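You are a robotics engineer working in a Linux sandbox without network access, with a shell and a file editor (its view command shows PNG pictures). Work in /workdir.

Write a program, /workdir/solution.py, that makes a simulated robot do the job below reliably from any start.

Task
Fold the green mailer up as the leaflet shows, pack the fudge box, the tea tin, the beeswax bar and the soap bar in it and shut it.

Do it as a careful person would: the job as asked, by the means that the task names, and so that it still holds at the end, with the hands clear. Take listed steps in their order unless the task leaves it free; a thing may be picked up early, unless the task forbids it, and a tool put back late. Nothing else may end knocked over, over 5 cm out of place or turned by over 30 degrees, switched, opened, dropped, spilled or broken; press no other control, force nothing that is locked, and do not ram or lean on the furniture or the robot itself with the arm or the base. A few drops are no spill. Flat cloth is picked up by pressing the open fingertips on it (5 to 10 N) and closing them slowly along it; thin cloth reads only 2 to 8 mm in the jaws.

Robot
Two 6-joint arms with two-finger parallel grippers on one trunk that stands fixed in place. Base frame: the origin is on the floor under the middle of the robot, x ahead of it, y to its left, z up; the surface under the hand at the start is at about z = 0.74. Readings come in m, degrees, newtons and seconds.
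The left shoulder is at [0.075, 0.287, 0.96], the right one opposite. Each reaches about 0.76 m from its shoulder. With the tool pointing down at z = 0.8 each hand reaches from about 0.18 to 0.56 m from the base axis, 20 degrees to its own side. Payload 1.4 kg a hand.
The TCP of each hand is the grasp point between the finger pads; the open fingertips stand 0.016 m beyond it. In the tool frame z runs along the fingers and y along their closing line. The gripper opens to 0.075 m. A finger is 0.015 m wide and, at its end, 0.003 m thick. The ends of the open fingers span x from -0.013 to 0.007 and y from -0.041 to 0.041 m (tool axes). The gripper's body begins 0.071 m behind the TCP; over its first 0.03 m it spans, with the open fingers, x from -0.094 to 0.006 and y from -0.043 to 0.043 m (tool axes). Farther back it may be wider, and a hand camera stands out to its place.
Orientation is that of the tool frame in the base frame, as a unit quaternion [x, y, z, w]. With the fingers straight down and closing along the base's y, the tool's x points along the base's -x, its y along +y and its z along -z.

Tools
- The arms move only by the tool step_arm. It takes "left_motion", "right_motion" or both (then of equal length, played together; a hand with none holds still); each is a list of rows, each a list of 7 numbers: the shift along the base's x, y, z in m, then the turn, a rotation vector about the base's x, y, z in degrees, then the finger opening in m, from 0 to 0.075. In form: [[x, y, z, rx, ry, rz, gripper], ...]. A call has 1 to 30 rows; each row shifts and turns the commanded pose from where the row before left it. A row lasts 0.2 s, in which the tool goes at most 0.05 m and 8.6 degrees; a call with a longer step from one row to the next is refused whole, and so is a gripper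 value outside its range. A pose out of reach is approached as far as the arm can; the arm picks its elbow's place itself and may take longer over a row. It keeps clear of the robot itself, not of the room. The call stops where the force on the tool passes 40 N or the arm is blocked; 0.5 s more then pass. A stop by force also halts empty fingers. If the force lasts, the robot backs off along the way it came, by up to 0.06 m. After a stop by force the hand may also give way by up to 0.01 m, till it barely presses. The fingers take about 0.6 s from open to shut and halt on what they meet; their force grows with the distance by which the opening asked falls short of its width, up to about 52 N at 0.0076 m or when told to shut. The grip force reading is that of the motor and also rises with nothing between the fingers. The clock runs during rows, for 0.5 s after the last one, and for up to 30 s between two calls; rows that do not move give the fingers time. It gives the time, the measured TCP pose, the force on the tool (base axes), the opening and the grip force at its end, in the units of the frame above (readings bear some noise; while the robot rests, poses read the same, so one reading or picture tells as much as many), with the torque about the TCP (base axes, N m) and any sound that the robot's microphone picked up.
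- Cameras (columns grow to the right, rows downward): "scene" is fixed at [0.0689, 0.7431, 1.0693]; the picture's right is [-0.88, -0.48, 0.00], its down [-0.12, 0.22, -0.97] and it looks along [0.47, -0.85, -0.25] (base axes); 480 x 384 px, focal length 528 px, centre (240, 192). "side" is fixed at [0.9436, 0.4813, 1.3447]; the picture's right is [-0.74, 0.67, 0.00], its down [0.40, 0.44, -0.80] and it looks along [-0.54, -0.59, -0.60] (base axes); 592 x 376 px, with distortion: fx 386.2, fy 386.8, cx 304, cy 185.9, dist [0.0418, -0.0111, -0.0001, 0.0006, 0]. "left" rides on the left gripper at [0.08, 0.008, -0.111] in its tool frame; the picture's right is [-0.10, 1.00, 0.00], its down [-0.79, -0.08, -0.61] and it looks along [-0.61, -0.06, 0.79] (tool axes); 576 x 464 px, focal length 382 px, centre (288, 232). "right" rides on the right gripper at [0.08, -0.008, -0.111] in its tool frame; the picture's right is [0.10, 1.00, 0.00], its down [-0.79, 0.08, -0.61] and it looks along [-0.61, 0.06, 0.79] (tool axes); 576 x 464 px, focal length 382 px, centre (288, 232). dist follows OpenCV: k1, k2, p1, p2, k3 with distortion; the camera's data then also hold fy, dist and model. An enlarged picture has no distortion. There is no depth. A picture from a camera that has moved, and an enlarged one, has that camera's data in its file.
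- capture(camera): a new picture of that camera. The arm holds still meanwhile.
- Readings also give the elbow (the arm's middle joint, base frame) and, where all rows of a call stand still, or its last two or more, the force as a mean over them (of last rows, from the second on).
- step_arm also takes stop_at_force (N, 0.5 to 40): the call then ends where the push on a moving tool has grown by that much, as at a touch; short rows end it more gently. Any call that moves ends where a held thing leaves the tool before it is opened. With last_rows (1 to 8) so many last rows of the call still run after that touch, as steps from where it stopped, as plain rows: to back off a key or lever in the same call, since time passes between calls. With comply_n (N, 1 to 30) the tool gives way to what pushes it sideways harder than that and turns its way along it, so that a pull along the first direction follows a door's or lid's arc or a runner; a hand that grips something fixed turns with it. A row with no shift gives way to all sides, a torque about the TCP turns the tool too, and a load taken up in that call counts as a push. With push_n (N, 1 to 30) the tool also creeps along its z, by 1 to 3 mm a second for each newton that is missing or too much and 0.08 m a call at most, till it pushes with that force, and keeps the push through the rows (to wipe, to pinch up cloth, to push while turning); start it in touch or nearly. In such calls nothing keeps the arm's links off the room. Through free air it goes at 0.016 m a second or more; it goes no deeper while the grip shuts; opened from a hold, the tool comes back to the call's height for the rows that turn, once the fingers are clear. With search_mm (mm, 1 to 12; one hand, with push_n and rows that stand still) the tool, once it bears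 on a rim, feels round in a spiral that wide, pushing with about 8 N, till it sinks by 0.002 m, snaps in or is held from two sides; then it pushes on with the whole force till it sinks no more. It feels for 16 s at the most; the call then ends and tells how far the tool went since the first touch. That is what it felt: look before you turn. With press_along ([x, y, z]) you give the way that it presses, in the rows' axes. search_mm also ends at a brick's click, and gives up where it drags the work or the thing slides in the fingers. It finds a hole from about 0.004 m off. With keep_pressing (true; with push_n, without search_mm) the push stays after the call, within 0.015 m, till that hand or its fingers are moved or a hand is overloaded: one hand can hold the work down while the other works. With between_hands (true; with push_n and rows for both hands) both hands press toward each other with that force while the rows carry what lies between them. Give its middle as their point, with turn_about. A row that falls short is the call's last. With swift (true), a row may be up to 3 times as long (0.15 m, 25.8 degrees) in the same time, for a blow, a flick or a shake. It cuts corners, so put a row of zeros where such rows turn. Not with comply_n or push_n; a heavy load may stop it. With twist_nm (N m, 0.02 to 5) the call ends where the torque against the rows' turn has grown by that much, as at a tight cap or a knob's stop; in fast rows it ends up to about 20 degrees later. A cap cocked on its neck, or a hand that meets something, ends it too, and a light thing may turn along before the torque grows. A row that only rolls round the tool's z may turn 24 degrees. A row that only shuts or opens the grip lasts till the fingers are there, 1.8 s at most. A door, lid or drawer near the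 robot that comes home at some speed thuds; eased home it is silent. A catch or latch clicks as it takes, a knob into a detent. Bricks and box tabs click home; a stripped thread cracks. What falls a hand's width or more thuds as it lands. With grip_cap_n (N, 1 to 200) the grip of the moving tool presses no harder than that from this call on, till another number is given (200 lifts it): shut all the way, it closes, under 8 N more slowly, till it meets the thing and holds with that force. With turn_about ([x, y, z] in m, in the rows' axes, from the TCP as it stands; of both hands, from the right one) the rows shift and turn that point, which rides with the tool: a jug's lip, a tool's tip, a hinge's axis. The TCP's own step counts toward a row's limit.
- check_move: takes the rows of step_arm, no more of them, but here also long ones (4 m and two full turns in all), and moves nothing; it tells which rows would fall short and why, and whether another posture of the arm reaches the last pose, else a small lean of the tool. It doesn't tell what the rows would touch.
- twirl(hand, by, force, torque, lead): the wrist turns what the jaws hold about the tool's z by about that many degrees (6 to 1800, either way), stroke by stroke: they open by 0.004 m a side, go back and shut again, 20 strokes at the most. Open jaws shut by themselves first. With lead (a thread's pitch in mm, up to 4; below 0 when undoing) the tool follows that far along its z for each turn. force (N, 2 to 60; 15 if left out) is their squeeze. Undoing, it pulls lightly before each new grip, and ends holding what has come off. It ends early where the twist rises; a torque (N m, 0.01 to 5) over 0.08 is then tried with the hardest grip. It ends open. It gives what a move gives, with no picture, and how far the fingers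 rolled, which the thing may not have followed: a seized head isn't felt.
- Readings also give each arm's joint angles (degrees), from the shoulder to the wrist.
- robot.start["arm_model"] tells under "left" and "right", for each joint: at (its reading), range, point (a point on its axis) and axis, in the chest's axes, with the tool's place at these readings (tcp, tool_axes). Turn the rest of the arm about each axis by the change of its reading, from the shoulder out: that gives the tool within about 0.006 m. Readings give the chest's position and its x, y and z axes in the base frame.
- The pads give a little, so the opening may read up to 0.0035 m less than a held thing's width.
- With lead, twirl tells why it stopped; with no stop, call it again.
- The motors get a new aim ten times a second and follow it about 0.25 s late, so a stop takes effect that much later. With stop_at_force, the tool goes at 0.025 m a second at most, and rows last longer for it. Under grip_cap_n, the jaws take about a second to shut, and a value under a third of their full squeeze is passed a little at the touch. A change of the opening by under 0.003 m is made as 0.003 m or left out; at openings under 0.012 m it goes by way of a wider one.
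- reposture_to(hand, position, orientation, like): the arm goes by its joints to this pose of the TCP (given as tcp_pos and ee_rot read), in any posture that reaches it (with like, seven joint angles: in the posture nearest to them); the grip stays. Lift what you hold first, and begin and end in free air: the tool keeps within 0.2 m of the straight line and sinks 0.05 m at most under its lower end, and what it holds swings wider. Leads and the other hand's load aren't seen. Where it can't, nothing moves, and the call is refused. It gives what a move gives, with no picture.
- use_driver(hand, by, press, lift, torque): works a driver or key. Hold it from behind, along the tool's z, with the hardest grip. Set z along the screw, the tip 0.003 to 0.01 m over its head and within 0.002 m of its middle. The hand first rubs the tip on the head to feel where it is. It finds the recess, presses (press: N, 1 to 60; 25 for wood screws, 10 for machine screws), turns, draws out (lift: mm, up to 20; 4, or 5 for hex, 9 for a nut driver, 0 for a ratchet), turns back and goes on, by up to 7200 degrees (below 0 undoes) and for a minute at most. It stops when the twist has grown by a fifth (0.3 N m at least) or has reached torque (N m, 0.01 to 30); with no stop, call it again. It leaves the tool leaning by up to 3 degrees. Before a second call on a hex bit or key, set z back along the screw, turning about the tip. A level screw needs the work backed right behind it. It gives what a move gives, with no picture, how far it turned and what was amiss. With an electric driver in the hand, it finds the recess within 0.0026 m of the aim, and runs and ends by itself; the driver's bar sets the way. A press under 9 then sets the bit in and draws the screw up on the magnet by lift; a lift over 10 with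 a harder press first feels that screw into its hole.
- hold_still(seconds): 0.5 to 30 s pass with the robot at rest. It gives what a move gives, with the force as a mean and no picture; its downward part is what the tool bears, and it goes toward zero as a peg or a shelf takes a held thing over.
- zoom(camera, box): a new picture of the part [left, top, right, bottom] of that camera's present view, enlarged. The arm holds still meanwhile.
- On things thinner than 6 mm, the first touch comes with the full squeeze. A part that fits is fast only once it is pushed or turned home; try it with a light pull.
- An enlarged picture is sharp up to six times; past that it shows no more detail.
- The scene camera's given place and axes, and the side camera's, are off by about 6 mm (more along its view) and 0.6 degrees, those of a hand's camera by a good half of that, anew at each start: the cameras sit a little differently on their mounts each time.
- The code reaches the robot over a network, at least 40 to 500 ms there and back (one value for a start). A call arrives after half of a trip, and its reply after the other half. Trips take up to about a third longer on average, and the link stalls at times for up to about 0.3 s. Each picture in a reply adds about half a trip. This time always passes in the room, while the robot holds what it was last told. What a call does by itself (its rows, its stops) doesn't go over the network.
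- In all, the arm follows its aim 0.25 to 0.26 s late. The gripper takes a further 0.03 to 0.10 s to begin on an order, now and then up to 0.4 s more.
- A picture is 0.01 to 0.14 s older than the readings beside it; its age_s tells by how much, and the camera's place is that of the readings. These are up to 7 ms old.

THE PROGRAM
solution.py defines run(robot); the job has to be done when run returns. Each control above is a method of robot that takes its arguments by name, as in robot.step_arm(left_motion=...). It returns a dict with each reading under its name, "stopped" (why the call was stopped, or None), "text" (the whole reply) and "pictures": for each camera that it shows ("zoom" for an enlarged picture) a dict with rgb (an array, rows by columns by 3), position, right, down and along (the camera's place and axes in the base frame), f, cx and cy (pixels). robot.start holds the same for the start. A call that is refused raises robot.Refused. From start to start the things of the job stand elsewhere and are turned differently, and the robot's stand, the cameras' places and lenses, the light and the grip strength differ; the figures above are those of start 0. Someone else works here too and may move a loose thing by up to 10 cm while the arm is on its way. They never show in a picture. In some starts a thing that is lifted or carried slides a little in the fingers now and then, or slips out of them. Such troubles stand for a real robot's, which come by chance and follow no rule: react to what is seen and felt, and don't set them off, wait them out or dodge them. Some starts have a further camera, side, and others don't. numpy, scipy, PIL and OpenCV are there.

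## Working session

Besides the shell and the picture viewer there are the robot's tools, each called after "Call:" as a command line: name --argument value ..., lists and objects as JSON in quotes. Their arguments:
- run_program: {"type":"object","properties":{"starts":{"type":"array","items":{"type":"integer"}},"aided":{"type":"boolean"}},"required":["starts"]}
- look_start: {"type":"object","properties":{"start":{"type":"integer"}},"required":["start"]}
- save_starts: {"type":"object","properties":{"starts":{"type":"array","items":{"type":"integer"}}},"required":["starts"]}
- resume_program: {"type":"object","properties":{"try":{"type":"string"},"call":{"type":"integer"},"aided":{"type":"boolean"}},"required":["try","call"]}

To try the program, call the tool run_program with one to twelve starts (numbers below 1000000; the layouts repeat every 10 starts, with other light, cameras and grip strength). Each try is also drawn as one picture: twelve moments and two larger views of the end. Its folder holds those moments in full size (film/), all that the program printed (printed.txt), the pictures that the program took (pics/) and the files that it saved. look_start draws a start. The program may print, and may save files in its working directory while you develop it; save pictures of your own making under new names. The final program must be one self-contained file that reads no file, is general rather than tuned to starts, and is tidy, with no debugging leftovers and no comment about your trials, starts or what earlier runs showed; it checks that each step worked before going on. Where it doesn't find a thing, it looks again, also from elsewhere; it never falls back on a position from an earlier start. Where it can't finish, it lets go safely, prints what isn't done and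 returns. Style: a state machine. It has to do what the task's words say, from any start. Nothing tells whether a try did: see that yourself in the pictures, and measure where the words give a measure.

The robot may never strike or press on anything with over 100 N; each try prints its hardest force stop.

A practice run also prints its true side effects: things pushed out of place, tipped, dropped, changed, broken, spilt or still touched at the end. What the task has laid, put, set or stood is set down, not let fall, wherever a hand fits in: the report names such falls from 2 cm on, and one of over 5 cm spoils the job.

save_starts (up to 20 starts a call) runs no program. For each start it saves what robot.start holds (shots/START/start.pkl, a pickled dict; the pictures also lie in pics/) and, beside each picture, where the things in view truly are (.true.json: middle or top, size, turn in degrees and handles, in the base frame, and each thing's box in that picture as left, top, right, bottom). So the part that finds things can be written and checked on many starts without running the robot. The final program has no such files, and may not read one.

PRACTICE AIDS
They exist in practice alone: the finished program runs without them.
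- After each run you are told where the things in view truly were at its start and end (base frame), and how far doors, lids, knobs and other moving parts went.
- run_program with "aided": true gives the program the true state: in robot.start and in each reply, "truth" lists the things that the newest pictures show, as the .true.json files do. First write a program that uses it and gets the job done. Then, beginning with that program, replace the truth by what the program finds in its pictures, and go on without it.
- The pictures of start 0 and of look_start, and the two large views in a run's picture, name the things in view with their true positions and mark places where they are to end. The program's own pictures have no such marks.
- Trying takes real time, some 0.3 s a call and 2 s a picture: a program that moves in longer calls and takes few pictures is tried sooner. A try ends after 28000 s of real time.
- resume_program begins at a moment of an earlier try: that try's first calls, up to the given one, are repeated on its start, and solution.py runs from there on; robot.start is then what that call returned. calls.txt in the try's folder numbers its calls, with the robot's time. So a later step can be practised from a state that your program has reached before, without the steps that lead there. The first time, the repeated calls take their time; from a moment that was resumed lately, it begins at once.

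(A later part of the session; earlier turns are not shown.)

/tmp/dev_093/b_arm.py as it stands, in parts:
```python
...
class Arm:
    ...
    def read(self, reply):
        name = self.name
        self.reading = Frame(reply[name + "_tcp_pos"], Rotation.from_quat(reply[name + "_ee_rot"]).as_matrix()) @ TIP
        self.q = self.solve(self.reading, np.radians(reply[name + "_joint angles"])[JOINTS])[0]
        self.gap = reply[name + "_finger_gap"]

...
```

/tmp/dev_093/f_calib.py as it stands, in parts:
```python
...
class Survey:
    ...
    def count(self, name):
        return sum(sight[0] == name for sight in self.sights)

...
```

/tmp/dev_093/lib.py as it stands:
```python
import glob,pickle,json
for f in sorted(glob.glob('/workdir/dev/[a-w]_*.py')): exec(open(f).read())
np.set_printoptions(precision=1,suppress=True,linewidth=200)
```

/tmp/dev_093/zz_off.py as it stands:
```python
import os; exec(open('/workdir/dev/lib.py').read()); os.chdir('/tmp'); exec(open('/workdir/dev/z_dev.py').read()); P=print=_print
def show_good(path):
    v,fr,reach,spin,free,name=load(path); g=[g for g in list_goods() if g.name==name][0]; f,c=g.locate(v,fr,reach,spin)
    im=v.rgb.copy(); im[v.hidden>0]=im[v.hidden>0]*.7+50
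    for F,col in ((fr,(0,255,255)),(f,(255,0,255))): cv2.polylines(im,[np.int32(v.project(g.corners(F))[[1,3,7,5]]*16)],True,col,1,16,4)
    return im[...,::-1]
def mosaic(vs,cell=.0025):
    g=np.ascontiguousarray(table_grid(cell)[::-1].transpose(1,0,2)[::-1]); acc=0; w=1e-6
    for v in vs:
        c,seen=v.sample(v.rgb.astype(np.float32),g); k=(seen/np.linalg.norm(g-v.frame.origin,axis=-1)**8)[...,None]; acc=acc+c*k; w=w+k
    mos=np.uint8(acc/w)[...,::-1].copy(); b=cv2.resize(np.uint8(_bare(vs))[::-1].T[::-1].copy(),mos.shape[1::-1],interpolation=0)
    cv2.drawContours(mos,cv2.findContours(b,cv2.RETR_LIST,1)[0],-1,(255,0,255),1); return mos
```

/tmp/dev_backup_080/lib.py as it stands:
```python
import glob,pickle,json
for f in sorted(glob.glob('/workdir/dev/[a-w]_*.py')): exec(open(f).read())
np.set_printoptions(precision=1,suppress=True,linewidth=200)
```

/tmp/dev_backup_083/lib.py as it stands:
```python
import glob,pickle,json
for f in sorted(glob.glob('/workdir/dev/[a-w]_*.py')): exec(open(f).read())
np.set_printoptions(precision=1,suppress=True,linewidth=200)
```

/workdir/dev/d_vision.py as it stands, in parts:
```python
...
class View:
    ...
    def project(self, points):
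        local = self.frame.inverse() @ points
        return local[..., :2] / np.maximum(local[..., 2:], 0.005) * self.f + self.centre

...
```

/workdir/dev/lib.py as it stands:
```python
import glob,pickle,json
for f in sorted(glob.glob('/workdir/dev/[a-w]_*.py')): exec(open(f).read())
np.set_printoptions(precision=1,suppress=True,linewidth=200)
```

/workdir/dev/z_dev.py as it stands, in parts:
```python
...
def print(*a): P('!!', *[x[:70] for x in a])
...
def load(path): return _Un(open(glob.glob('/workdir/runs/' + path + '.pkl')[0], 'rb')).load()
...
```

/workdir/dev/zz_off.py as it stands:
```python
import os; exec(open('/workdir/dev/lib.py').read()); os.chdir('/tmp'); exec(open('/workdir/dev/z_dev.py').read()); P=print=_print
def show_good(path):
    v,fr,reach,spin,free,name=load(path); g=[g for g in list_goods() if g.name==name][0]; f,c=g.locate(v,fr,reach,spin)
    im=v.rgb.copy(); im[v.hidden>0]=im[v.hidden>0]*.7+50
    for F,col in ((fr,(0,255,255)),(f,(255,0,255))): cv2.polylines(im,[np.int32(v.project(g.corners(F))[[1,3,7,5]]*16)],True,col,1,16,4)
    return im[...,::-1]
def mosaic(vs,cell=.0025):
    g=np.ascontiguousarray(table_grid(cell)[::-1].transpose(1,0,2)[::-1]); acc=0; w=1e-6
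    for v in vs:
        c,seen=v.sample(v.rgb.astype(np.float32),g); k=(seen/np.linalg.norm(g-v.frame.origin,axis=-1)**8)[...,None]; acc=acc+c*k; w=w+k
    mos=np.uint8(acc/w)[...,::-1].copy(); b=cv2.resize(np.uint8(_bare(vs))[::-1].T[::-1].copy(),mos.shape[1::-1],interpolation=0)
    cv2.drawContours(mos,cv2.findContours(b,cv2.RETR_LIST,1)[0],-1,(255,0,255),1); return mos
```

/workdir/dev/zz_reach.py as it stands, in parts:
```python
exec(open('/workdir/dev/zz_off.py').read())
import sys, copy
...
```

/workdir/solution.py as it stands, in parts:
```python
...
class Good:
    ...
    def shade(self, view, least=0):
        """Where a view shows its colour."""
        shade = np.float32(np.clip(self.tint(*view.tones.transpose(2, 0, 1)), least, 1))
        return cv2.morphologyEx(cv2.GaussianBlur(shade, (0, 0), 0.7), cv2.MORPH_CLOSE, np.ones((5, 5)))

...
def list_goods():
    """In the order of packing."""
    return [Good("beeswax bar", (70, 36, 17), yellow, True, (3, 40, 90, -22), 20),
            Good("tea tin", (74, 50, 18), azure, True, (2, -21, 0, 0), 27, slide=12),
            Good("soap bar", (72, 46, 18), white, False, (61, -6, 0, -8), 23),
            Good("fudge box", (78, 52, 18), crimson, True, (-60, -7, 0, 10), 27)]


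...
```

```bash
cd /workdir; ./lv 094_start45 300 403 215 | grep -v "stand_back\|\.hold \|let_go" | sed -E 's/ (LfE|Louter|Ltop|Linner)=[0-9()-]*//g' | cut -c1-200; cat > /tmp/b.py <<'EOF'
exec(open('/workdir/dev/zz_off.py').read())
ims=[]
for p in ('094_start42/g_76','094_start42/g_135'):
    v,fr,reach,spin,free,name=load(p); g=[g for g in list_goods() if g.name==name][0]
    c=np.int32(v.project(fr.origin)); sl=np.s_[max(c[1]-130,0):max(c[1]-130,0)+260,c[0]-130:c[0]+130]
    ims+= [show_good(p)[sl], np.uint8(255*g.shade(v,v.glare))[sl][...,None].repeat(3,2), np.uint8(np.clip(128+v.tones*200,0,255))[sl][...,::-1]]
cv2.imwrite('/tmp/m.png',np.hstack(ims))
EOF
python3 /tmp/b.py
```

```text
 [300] .fold_ear l [-134.5 -30.9 39.2] m[0 4 2] r0 g0.0 F5 | 382 -6 741 -90.0 RfE=77 RbE=76 back=61 front=74 LbE=78
 [301] .fold_ear l [-168.1 -46.7 143.8] m[-3 2 5] r0 g0.0 F4 | 382 -6 741 -90.0 RfE=77 RbE=76 back=61 front=74 LbE=78
 [303] .fold_ears travel l | 382 -6 741 -90.0 RfE=77 RbE=76 back=61 front=74 LbE=78
 see 383 0 -90 t0 err [0 6] 0 sh 0.63 front=74 back=61 LbE=78 RfE=78 RbE=77
== fold_ears @308
== roll_sides @308
 [309] .raise_side travel r | 383 -6 741 -90.0 RfE=77 RbE=76
 [311] .pinch travel l | 383 -6 741 -90.0 front=74 LbE=78 RfE=77 RbE=76
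 [312] .pinch l [-72.7 -89.2 74.9] m[1 -1 -2] r1 g39.9 F2 | 383 -6 741 -90.0 front=74 LbE=78 RfE=77
 [313] .pinch l [-54.2 -75.9 36.8] m[1 1 -1] r1 g39.9 F4 | 383 -6 741 -90.0 front=74 LbE=78 back=61 RfE=77
 [314] .pinch l [-53.7 -75.4 37.2] m[1 2 -1] r0 g2.3 F3 | 386 -6 742 -90.0 front=74 LbE=78 RfE=77 back=61
 [315] .raise_side r [270.5 -21.3 32.1] m[3 -1 1] r0 g0.0 F2 | 386 -6 742 -90.0 front=74 LbE=78 RfE=77 back=61
 [316] .raise_side l [-54.4 -39.3 94.2] m[1 0 1] r0 g2.3 F3 | 392 -5 771 -90.0 t26 front=86 LbE=78 back=61 RfE=77
 [317] .raise_side r [221.8 -29.4 13.7] m[4 -1 0] r0 g0.0 F5 | 392 -4 771 -90.0 t26 front=86 LbE=78 RfE=77 back=61
 [318] .raise_side l [-57.2 -68.4 39.3] m[-2 2 0] r1 g2.3 P[1 0 -10] F9 ; r [217.5 -15.7 21.9] m[3 -1 -3] r1 g0.0 F5 | 386 0 742 -89.0 Rinner=6 front=85 Rtop=6 Router=11 RfE=77 LbE=78 RbE=76
 [319] .raise_side r [179.2 -8.4 82.3] m[1 0 3] r0 g0.0 P[-3 1 -2] F4 | 387 0 742 -89.0 Rinner=8 front=85 Rtop=9 Router=40 RfE=80 RbE=76 LbE=78
 [320] .raise_side l [-57.1 -64.6 39.4] m[-2 1 0] r1 g2.3 P[1 0 -13] F12 ; r [130.3 -9.4 107.6] m[0 -1 1] r0 g0.0 P[-2 0 -1] F4 | 387 0 742 -89.0 Rinner=6 Rtop=7 front=91 Router=71 RfE=89 RbE=79 LbE=7
 [321] .raise_side r [110.7 -8.8 105.6] m[1 -1 2] r0 g12.9 P[-2 1 -1] F3 | 387 0 742 -89.0 Rinner=6 Rtop=7 front=91 Router=84 RfE=89 RbE=87 LbE=78
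 [322] .lower_side r [251.6 -6. 64.3] m[1 2 0] r0 g0.0 F4 | 387 0 742 -89.0 front=91 LbE=78 Router=39 back=61 RfE=88
 [323] .release l [-57.7 -64.3 38.9] m[-3 2 -1] r1 g2.3 F3 | 388 -1 742 -89.0 front=91 LbE=78 Router=38 back=62 RfE=87
 [324] .release l [-56.1 -62.4 39.6] m[-1 4 0] r1 g30.4 F2 | 388 -1 741 -89.0 front=84 LbE=78 Router=38 back=62 RfE=79
 [325] .release l [-72.9 -63.3 107.6] m[1 2 2] r0 g30.4 F6 | 388 -1 741 -89.0 front=84 Router=38 LbE=78 RfE=79 RbE=76
 see 388 8 -89 t0 err [0 9] 0 sh 0.56 front=84 back=62 LbE=78 RfE=79 RbE=76 Router=39
 [329] .pinch travel l | 388 -1 741 -89.0 LbE=78 back=62 front=84
 [330] .pinch l [-120.6 37.9 102.2] m[0 1 1] r0 g39.9 F2 | 388 -1 741 -89.0 LbE=78 back=62 front=84
 [331] .pinch l [-114.5 46.1 57.8] m[0 1 1] r0 g39.9 F2 | 388 -1 741 -89.0 LbE=78 back=62 front=84
 [332] .pinch l [-114.5 46. 57.6] m[0 1 1] r0 g1.9 F2 | 388 -1 742 -89.0 LbE=78 back=62 front=84
 [333] .hold_back_wall l [-103. 21.9 43.5] m[2 3 5] r1 g1.9 P[0 1 -14] F12 | 389 -2 742 -89.0 LbE=90 back=92 front=84
 [334] .roll_side travel r | 389 -2 742 -88.0 LbE=90 back=92 front=84
 [335] .roll_side r [204.5 -8.5 55.1] m[1 -1 1] r0 g0.0 F2 | 389 -2 742 -88.0 LbE=90 Router=35 RfE=77
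 [336] .begin_roll r [100.9 -5.4 91. ] m[2 3 6] r1 g44.8 P[-4 1 -4] F6 | 389 -2 741 -88.0 Rinner=23 LbE=90 Rtop=16 Router=90 RfE=90 RbE=90 Rwing=-5
 [337] .roll_side l [-103.9 24.5 45.1] m[1 3 3] r1 g1.9 P[1 1 -6] F11 | 389 -2 741 -89.0 Rinner=22 LbE=90 Rtop=16 Router=90 RfE=91 RbE=90
 [338] stopped in row 13 (right hand): the held thing left the tool (reset) [0.0, 0.1, 0.7] [0.5, 0.1, 0.2]
 [339] .end_roll r [98.4 -2. 17.5] m[-1 6 7] r1 g32.3 P[0 1 -4] F3 | 388 -1 742 -89.0 Router=89 Rinner=106 LbE=91 RfE=89 Rtop=56 RbE=90
 [340] .end_roll r [104.7 -2.2 17.1] m[-1 6 5] r1 g8.4 F5 | 389 -1 741 -89.0 Router=90 Rinner=120 LbE=91 RfE=90 Rtop=59 RbE=90
 [341] .end_roll r [104.8 -2.2 17.1] m[-1 6 5] r1 g8.7 F5 | 389 -1 741 -89.0 Router=90 Rinner=120 LbE=91 RfE=90 Rtop=60 RbE=90
 [342] .end_roll r [104.9 -2.3 13.7] m[-1 6 2] r1 g9.1 F3 | 389 -1 742 -89.0 Router=90 Rinner=119 LbE=91 RfE=90 Rtop=61 RbE=90
 [343] .end_roll r [104.6 -2.6 13.7] m[-1 5 2] r1 g8.4 F4 | 389 -1 742 -89.0 Router=90 Rinner=119 LbE=91 RfE=90 Rtop=61 RbE=90
 [344] .end_roll r [105.4 -2. 13.5] m[0 6 2] r1 g30.4 F1 | 389 -1 742 -89.0 Router=90 Rinner=113 LbE=91 RfE=90 Rtop=56 RbE=90
 [345] .end_roll r [103.4 -3.4 20.5] m[-3 5 2] r1 g30.4 F4 | 389 -1 742 -89.0 Router=90 Rinner=112 RfE=90 LbE=91 Rtop=54 RbE=90
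 [346] .end_roll r [104.7 -3.9 20.5] m[-1 4 2] r1 g8.4 F2 | 390 -1 742 -89.0 Router=90 Rinner=122 RfE=90 LbE=91 Rtop=58 RbE=90
 [347] .end_roll r [105.6 -3.5 20.5] m[0 5 2] r1 g8.7 F1 | 390 -1 742 -89.0 Router=90 Rinner=121 RfE=90 LbE=91 Rtop=59 RbE=90
 [348] .end_roll r [106.4 -4.9 14.8] m[0 3 -4] r1 g8.7 F2 | 389 -2 743 -89.0 t1 Router=90 Rinner=118 RfE=90 LbE=91 Rtop=61 RbE=90
 [349] .end_roll r [107.3 -4.8 15.2] m[1 3 -4] r1 g8.4 F2 | 389 -2 744 -89.0 t1 Router=90 Rinner=118 RfE=90 LbE=91 Rtop=61 RbE=90
 [350] .end_roll r [105.1 -5.1 16.9] m[-1 3 -2] r1 g30.4 F5 | 390 -3 743 -89.0 t1 Router=90 Rinner=114 RfE=90 LbE=91 Rtop=54 RbE=90
 [351] .end_roll r [105. -5. 17.1] m[-1 3 -2] r1 g30.4 F5 | 390 -3 742 -89.0 t1 Router=90 Rinner=114 RfE=90 LbE=91 Rtop=53 RbE=90
 [352] .end_roll r [106.1 -4.9 19.8] m[0 3 1] r1 g8.4 F2 | 391 -2 743 -89.0 t1 Router=90 Rinner=122 RfE=90 LbE=91 Rtop=57 RbE=90
 [353] .end_roll r [106.9 -4.4 19.8] m[1 4 1] r1 g8.7 F2 | 391 -2 743 -89.0 t1 Router=90 Rinner=121 RfE=90 LbE=91 Rtop=59 RbE=90
 [354] .end_roll r [104.2 -7.8 16. ] m[-2 0 -3] r1 g8.7 F1 | 390 -2 742 -89.0 Router=90 Rinner=119 RfE=90 LbE=91 Rtop=61 RbE=90
 [355] .end_roll r [104.4 -7.7 16.4] m[-2 0 -2] r1 g8.4 F1 | 390 -2 742 -89.0 Router=90 Rinner=119 RfE=90 LbE=91 Rtop=61 RbE=90
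 [356] .end_roll r [103.7 -7.5 17.2] m[-2 1 -1] r1 g30.4 F2 | 390 -2 742 -89.0 Router=90 Rinner=113 RfE=90 LbE=91 Rtop=54 RbE=90
 [357] .end_roll r [103.6 -7.4 17.4] m[-2 1 -1] r1 g30.4 F3 | 390 -2 742 -89.0 Router=90 Rinner=113 RfE=90 LbE=91 Rtop=54 RbE=90
 [358] .end_roll r [106.9 -39.3 88.9] m[1 -1 2] r1 g30.4 F3 | 387 0 742 -91.0 LbE=93 Rinner=72 RfE=82 Rtop=33 Router=52 RbE=86
 [359] .roll_side l [-111.8 26.6 44.5] m[3 4 3] r1 g1.9 P[0 -1 -6] F6 | 387 0 742 -91.0 LbE=80 Rinner=72 RfE=82 Rtop=33 Router=51 RbE=87
 [360] .release l [-112.6 25.2 43.2] m[2 2 1] r1 g1.9 F2 | 387 0 742 -91.0 LbE=80 Rinner=73 RfE=82 Rtop=33 Router=51 RbE=87
 [361] .release l [-111.6 24.7 43.4] m[3 2 1] r1 g30.0 F3 | 387 0 741 -91.0 LbE=78 Rinner=72 RfE=82 Rtop=33 Router=51 RbE=76
 [362] .release l [-118.9 -2.4 104.8] m[2 1 1] r1 g30.0 F4 | 387 0 741 -91.0 Rinner=72 RfE=82 Rtop=33 Router=51 LbE=78 RbE=76
 see 389 8 -91 t0 err [2 8] -0 sh 0.46 front=82 back=76 LbE=78 RfE=84 RbE=86 Router=84(51) Rtop=92(33) Rinner=92(72)
== roll_sides @365
 [366] .pinch travel l | 387 0 741 -91.0 LbE=78 back=76 front=83
 [367] .pinch l [-119.1 12.1 87.1] m[1 -2 -4] r1 g39.5 F2 | 387 0 741 -91.0 LbE=78 back=76 front=83
 [371] .pinch l [-111.1 33.7 52.4] m[3 2 2] r1 g39.5 F4 | 387 0 741 -91.0 LbE=78 back=76 front=83
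 [372] .pinch l [-111.3 33.9 52.4] m[3 2 2] r1 g1.9 F4 | 386 -4 742 -91.0 LbE=78 back=76 front=83
 [373] .hold_back_wall l [-104.5 24.2 43.9] m[1 5 5] r1 g1.9 P[0 0 -14] F13 | 392 -4 742 -89.0 LbE=88 back=92 front=83
 [374] .roll_side travel r | 392 -4 742 -89.0 LbE=88 back=92 Rinner=72 front=83
 [375] .roll_side r [143.4 -9.9 105.2] m[3 -2 0] r1 g0.0 F1 | 392 -4 742 -89.0 LbE=88 Rinner=72 Rtop=33 RfE=81 Router=49
 [376] .begin_roll r [97.7 -12.3 88.3] m[-1 -4 3] r1 g44.8 P[-4 2 -3] F7 | 392 -4 741 -89.0 LbE=88 Rinner=80 RfE=88 Rtop=37 Router=52 RbE=89
 [377] .roll_side l [-103.4 25.7 46.2] m[2 4 4] r1 g1.9 P[0 0 -7] F8 | 392 -4 741 -89.0 LbE=88 Rinner=80 RfE=88 Rtop=37 Router=52 RbE=85
 [378] stopped in row 13 (right hand): the force on the tool passed its limit at 40 N (reset) [0.0, 0.3, -0.5] [-0.7, -0.3, 2.6]
!! roll sides: the arm stopped short: stopped in row 13 (right hand): the
== roll_sides @378
 [379] .back_off l [-104.5 24.7 45. ] m[1 -1 -1] r1 g30.0 F3 ; r [68.4 -8.2 71.5] m[-1 2 1] r1 g39.1 F5 | 394 -5 741 -89.0 LbE=78 Rinner=81 RfE=87 Rtop=37 Router=71 RbE=87 front=85
 [380] .back_off l [-105.1 -6.6 83.8] m[0 -3 -2] r1 g30.0 F5 | 394 -5 741 -89.0 Rinner=82 RfE=87 Rtop=37 Router=71 LbE=78 RbE=87 front=85
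 [381] .back_off l [-105.5 -5.4 165.3] m[0 -1 0] r1 g30.0 F3 | 394 -5 741 -89.0 Rinner=82 RfE=87 Rtop=37 Router=71 RbE=87 front=85 back=85
 [382] .back_off r [81.4 -28.2 110.6] m[3 3 -4] r1 g39.5 F2 | 394 -5 741 -89.0 Rinner=72 RfE=82 Rtop=33 Router=52 front=84 RbE=77 LbE=78
 [383] .back_off r [81.8 -29.2 189.8] m[3 2 -5] r1 g39.5 F2 | 394 -5 741 -89.0 Rinner=72 LbE=78 Rtop=33 RfE=82
 see 394 3 -89 t0 err [0 8] -0 sh 0.50 front=83 back=77 LbE=79 RfE=89(82) RbE=79 Router=51 Rtop=67(33) Rinner=87(72)
 [391] .pinch travel l | 394 -5 741 -89.0 LbE=78 back=76 front=84
 [392] .pinch l [-120.8 12.3 88.3] m[-1 -1 -2] r0 g39.9 F2 | 394 -5 741 -89.0 LbE=78 back=76 front=84
 [393] .pinch l [-112.7 32.4 51.7] m[2 1 2] r0 g39.9 F3 | 394 -5 741 -89.0 LbE=78 back=76 front=84
 [394] .pinch l [-112. 34.4 52.1] m[2 3 2] r1 g1.9 F3 | 394 -8 742 -89.0 LbE=79 back=76 front=84
 [395] .hold_back_wall l [-103.2 23.3 44.1] m[2 4 5] r2 g1.9 P[0 0 -14] F12 | 396 -8 743 -88.0 t1 LbE=89 back=92 front=84
 [396] .roll_side travel r | 396 -8 743 -88.0 t1 LbE=89 back=92 Rtop=33 Rinner=72 front=84
 [397] .roll_side r [192.5 -7.8 72.5] m[2 0 1] r0 g0.0 F3 | 396 -8 743 -88.0 t1 LbE=89 Rtop=33 Rinner=72 Router=49 RfE=82
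 [398] .begin_roll r [96.9 -9.9 88.1] m[-2 -2 3] r1 g44.8 P[-1 1 -2] F4 | 397 -8 741 -88.0 LbE=89 Rinner=81 Rtop=37 RfE=88 Router=51 RbE=88
 [399] .roll_side l [-103.7 24.8 46.3] m[2 3 4] r1 g1.9 P[1 0 -7] F7 | 396 -8 741 -87.0 LbE=88 Rinner=81 Rtop=37 RfE=88 Router=52 RbE=85
 [400] .end_roll r [72.7 5.5 62.6] m[-26 14 52] r6 g31.2 P[-3 12 -31] F31 | 406 -9 741 -83.0 LbE=85 Rinner=80 RfE=126 Rtop=37 Router=74 RbE=88
 [401] .end_roll r [87.7 6.8 60. ] m[-18 15 48] r5 g0.0 F31 | 406 -9 741 -83.0 Rinner=80 LbE=85 Rtop=37 RfE=125 Router=74 RbE=88
 [402] .end_roll r [87.6 6.8 59.9] m[-18 15 48] r5 g0.0 F31 | 406 -9 741 -83.0 Rinner=80 LbE=85 Rtop=37 RfE=125 Router=74 RbE=88
 [403] stopped in row 3 (right hand): the force on the tool passed its limit at 45 N (reset) [-0.6, 0.0, 0.8] [-0.7, -1.1, 2.2]
!! roll sides: the arm stopped short: stopped in row 3 (right hand): the 
== roll_sides @403
```

View /tmp/m.png

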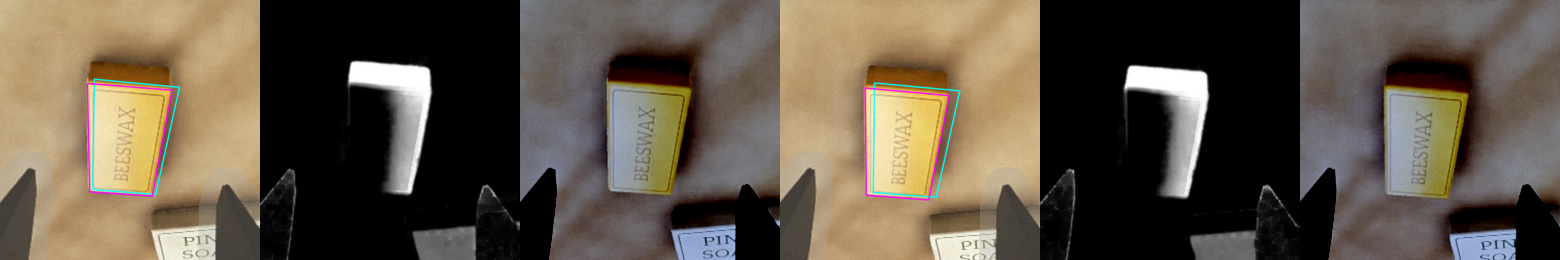

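```bash
cd /workdir; for r in runs/0[789]*/log.txt; do if grep -q "end_roll" $r; then echo "# $r"; grep "begin_roll\|end_roll\|heard.*click" $r | python3 -c "
import sys,re
out=[]
for l in sys.stdin:
    if 'heard' in l: out.append('CLICK%d'%l.count('click')); continue
    h=re.search(r'_roll (\w)',l)[1].upper(); g=lambda k:(re.search(h+k+r'=(-?\d+)',l) or [0,'?'])[1]
    z=re.search(r'\[\s*(\S+)\s+(\S+)\s+(\S+?)\s*\] m',l)
    out.append(('\n '+h+' ' if 'begin' in l else '')+g('top')+'/'+g('inner')+'z%d'%float(z[3]))
print(' '.join(out)[:700])"; fi; done | tail -40; ls start0/pics; ls runs/094_start45 | grep -v "pkl\|o_" | head
```

```text
# runs/089_start4/log.txt

 R 17/25z87 90/70z15 73/107z14 73/107z13 CLICK2 81/100z12 80/99z12 80/99z78 98/63z16 72/108z17 72/108z17 CLICK2 81/100z16 80/99z16 80/99z85
# runs/093_start31/log.txt

 R 18/27z86 89/73z10 75/105z10 75/105z10 80/100z7 80/101z7 80/101z7 80/101z7 80/101z7 80/101z7 80/101z7 79/100z7 79/100z76 
 R 79/100z80 79/100z7 CLICK2 80/100z7 80/100z7 80/100z7 79/100z8 79/100z77 98/63z13 73/107z12 73/107z12 CLICK2 80/100z7 80/99z11 80/99z77
# runs/094_start45/log.txt

 R 16/23z91 56/106z17 59/120z17 60/120z17 61/119z13 61/119z13 56/113z13 54/112z20 58/122z20 59/121z20 61/118z14 61/118z15 54/114z16 53/114z17 57/122z19 59/121z19 61/119z16 61/119z16 54/113z17 54/113z17 33/72z88 
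 R 37/80z88 
 R 37/81z88 37/80z62 37/80z60 37/80z59 
 R 36/80z89 
 R 36/80z89 36/80z62 37/80z60 37/80z60 
 R 36/80z89 36/80z62 36/80z59 36/80z59
000_left.json
000_left.png
000_right.json
000_right.png
000_scene.json
000_scene.png
000_side.json
000_side.png
calls.txt
film
film.png
log.txt
pics
printed.txt
solution.py
```

```bash
cd /workdir; ls runs/094_start45/film; sed -n '336,341p;357,359p' runs/094_start45/calls.txt | cut -c1-150; grep "end_roll\|begin_roll" runs/094_start45/log.txt | head -22 | grep -o "front=[0-9]*\|back=[0-9]*" | tr '\n' ' '; echo; for r in 089_start4 093_start31; do grep -B4 -A2 "begin_roll" runs/$r/log.txt | sed 's/  */ /g' | cut -c1-220 | head -8; done
```

```text
00_0s.png
01_40s.png
02_69s.png
03_106s.png
04_157s.png
05_199s.png
06_276s.png
07_344s.png
08_473s.png
09_651s.png
10_725s.png
11_838s.png
336 560.2 s step_arm
337 561.4 s step_arm
338 565.4 s step_arm
339 566.7 s step_arm
340 568.3 s step_arm
341 569.5 s step_arm
357 594.7 s step_arm
358 596.1 s step_arm
359 597.5 s step_arm

 [361] .hold_back_wall l [-114.8 45.8 58.8] m[1 1 2] r1 g2.0 F3 | 393 -7 742 -89.0 LbE=76 LfE=80 back=64 front=85
 [362] .hold_back_wall l [-101.3 19.6 45.8] m[4 0 7] r1 g2.0 P[ 0 4 -17] F12 | 392 -8 742 -88.0 LbE=89 LfE=80 back=92 front=85
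 [363] .roll_side travel r | 392 -8 742 -88.0 LbE=89 LfE=80 back=92 front=85
 [364] .roll_side r [203.8 -8.7 53.6] m[ 0 -1 1] r0 g0.0 F2 | 392 -8 742 -88.0 LbE=89 LfE=80 Router=36 RfE=82
 [365] .begin_roll r [99.6 -8.6 87.7] m[ 1 -1 2] r0 g44.8 P[-3 1 -3] F7 | 392 -7 742 -88.0 Rinner=25 Rtop=17 LbE=89 LfE=80 Router=90 RfE=90 RbE=90 Rwing=-5
 [366] .roll_side l [-103.5 23.7 47.1] m[2 2 5] r1 g2.0 P[ 1 2 -8] F9 | 393 -7 741 -89.0 Rinner=24 Rtop=17 LbE=90 LfE=80 Router=90 RfE=90 RbE=90
 [367] .end_roll r [98.2 -5.5 15.3] m[-1 3 5] r1 g31.3 P[ 2 0 -3] F4 | 392 -6 741 -89.0 Rinner=70 Router=89 RfE=90 LbE=90 Rtop=90 RbE=90 LfE=80
 [376] .pinch l [-116. 45. 56.2] m[ 0 0 -1] r0 g2.0 F4 | 381 0 742 -87.0 LbE=75 LfE=81 back=63 front=85
 [377] .hold_back_wall l [-102.4 21. 40.3] m[2 2 1] r1 g2.0 P[ 0 1 -12] F14 | 382 0 742 -86.0 LbE=87 LfE=81 back=92 front=85
 [378] .roll_side travel r | 382 0 742 -86.0 LbE=87 LfE=81 back=92 front=85
 [379] .roll_side r [203.3 -8.1 53.6] m[ 1 0 -2] r0 g0.0 F3 | 382 0 742 -86.0 LbE=87 LfE=81 Router=37 RfE=80
 [380] .begin_roll r [101.5 -5.7 86.2] m[3 2 1] r1 g44.8 P[-2 0 -2] F4 | 382 0 742 -86.0 Rinner=27 Rtop=18 LbE=87 LfE=81 RfE=90 Router=90 RbE=90 Rwing=-5
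 [381] .roll_side l [-105. 22.1 42.5] m[0 0 0] r0 g2.0 P[ 0 0 -5] F8 | 382 1 741 -86.0 Rinner=27 Rtop=18 LbE=87 LfE=81 RfE=90 Router=90 RbE=90
 [382] .end_roll r [99.9 -6.4 10.4] m[1 2 0] r1 g31.6 P[2 0 1] F3 | 380 1 741 -86.0 Rinner=73 Router=89 RfE=90 LbE=88 Rtop=89 LfE=81 RbE=90
--
```

```bash
cd /workdir; ls runs | tr '\n' ' ' | cut -c1-1800; echo; for r in runs/0[3-8]*; do f=$r/log.txt; [ -f $f ] || continue; n=$(grep -c "[RL]top=[0-9][0-9]" $f); [ $n -gt 8 ] && echo $r $(grep -o "[RL]top=[0-9]*\|[RL]inner=[0-9]*" $f | tr -d 'a-z=' | tr '\n' ' ' | cut -c1-10) $n; done | tr '\n' ';'
```

```text
002_start5 003_start5 004_start0 005_start4 006_start4 007_start4 008_start4 009_start4 010_start4 011_start0 012_start0 013_start0 014_start0 015_start0 016_start0 017_start0 018_start0 019_start0 020_start0 021_start0 022_start0 023_start0 024_start0 025_start0 026_start0 027_start0 028_start0 029_start0 030_start0 031_start0 032_start0 033_start0 034_start0 035_start0 036_start0 037_start0 038_start0 039_start0 040_start0 041_start0 042_start0 043_start0 044_start0 045_start0 046_start0 047_start0 048_start0 049_start0 050_start0 051_start0 052_start0 053_start0 054_start0 055_start0 056_start0 057_start0 058_start0 059_start0 060_start0 061_start0 062_start0 063_start0 064_start0 065_start0 066_start0 067_start0 068_start0 069_start0 070_start0 071_start0 072_start0 073_start0 074_start0 075_start0 076_start0 077_start0 078_start0 079_start0 080_start0 081_start11 081_start12 081_start13 081_start14 081_start15 081_start16 081_start17 081_start18 081_start19 081_start20 082_start13 084_start4 085_start4 086_start4 087_start4 088_start4 089_start4 090_start4 091_start4 092_start4 093_start30 093_start31 093_start32 093_start33 094_start40 094_start42 094_start43 094_start45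 

runs/048_start0 R15 R48 R2 14;runs/063_start0 R5 R6 R2 R 13;runs/065_start0 R7 R15 R7 15;runs/066_start0 R7 R7 R7 R 13;runs/068_start0 R7 R7 R7 R 14;runs/072_start0 R80 R99 R8 31;runs/073_start0 R91 R91 R8 23;runs/077_start0 L81 R81 L9 14;runs/078_start0 L81 R81 R9 39;runs/079_start0 R81 L81 R9 25;runs/080_start0 L86 L101 R 19;runs/089_start4 R6 R6 R8 R 35;
```

```bash
cd /workdir; for r in 048 063 065 066 068 070 071; do f=runs/${r}_start0/log.txt; echo "# $r"; python3 - $f <<'EOF'
import sys,re
out=[]
for l in open(sys.argv[1]):
    if 'heard' in l and 'click' in l: out.append('CLICK'); continue
    for h in 'RL':
        t=re.search(h+r'top=(-?\d+)',l); i=re.search(h+r'inner=(-?\d+)',l); o=re.search(h+r'outer=(-?\d+)',l)
        if t and i and ' see' not in l: 
            s=f"{h}{o[1] if o else '?'}:{t[1]}/{i[1]}"
            if s not in out[-2:]: out.append(s)
print(' '.join(out)[:330])
EOF
done; python3 - <<'EOF'
import json,glob
t=json.load(open(sorted(glob.glob('/workdir/shots/*/pics/*.true.json'))[0]))
t=t if isinstance(t,list) else t.get('things',t)
for x in t:
    if 'top' in x['name'] or 'inner' in x['name']: print(x)
EOF
```

```text
# 048
R20:48/15 R26:34/5 R35:43/8 R48:44/9 R64:43/9 R79:45/9 R97:41/8 R104:51/12 R109:66/11 R116:86/11 R120:100/9
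# 063
R11:6/5 R3:2/2 R5:2/2 R8:4/4 R20:14/13 R39:10/9 R54:8/8 R69:7/6 R84:6/5 R93:12/9 R102:37/11 R107:67/8 R110:92/8 R109:110/8 R108:115/4 R105:133/-3 R96:154/-12 R94:162/-19 R62:91/-3
# 065
R81:15/7 R37:5/4 R73:10/3 R86:16/9 R89:24/22 R89:25/45 R90:24/70 R90:24/86 R90:24/104 R90:24/119 R90:25/131 R90:27/134 R90:40/129 R90:56/123 R90:46/118 R55:27/77
# 066
R87:14/7 R90:27/16 R90:35/32 R90:36/53 R90:38/75 R90:38/97 R90:38/111 R90:38/124 R90:38/128 R90:53/125 R89:41/116 R52:25/73
# 068
R74:9/2 R90:13/7 R90:30/15 R90:31/14 R90:49/13 R90:72/12 R89:98/11 R89:98/26 R89:98/42 R89:98/52 R89:98/61 R90:88/76 R90:82/84 R88:80/80 R51:57/45
# 070

# 071
CLICK
{'name': 'green mailer right inner wall', 'centre': [0.278, -0.114, 0.741], 'handles': [[0.258, -0.127, 0.741]], 'moves': 'turns', 'axis': [-0.55, 0.84, 0.0], 'pivot': [0.304, -0.097, 0.741], 'now': 0.0, 'shut_open': [90.0, 0.0], 'box': [7, 30, 139, 169]}
{'name': 'green mailer right wall top', 'centre': [0.306, -0.095, 0.741], 'moves': 'turns', 'axis': [-0.55, 0.84, 0.0], 'pivot': [0.309, -0.094, 0.741], 'now': 0.0, 'shut_open': [90.0, 0.0], 'box': [66, 84, 145, 173]}
```

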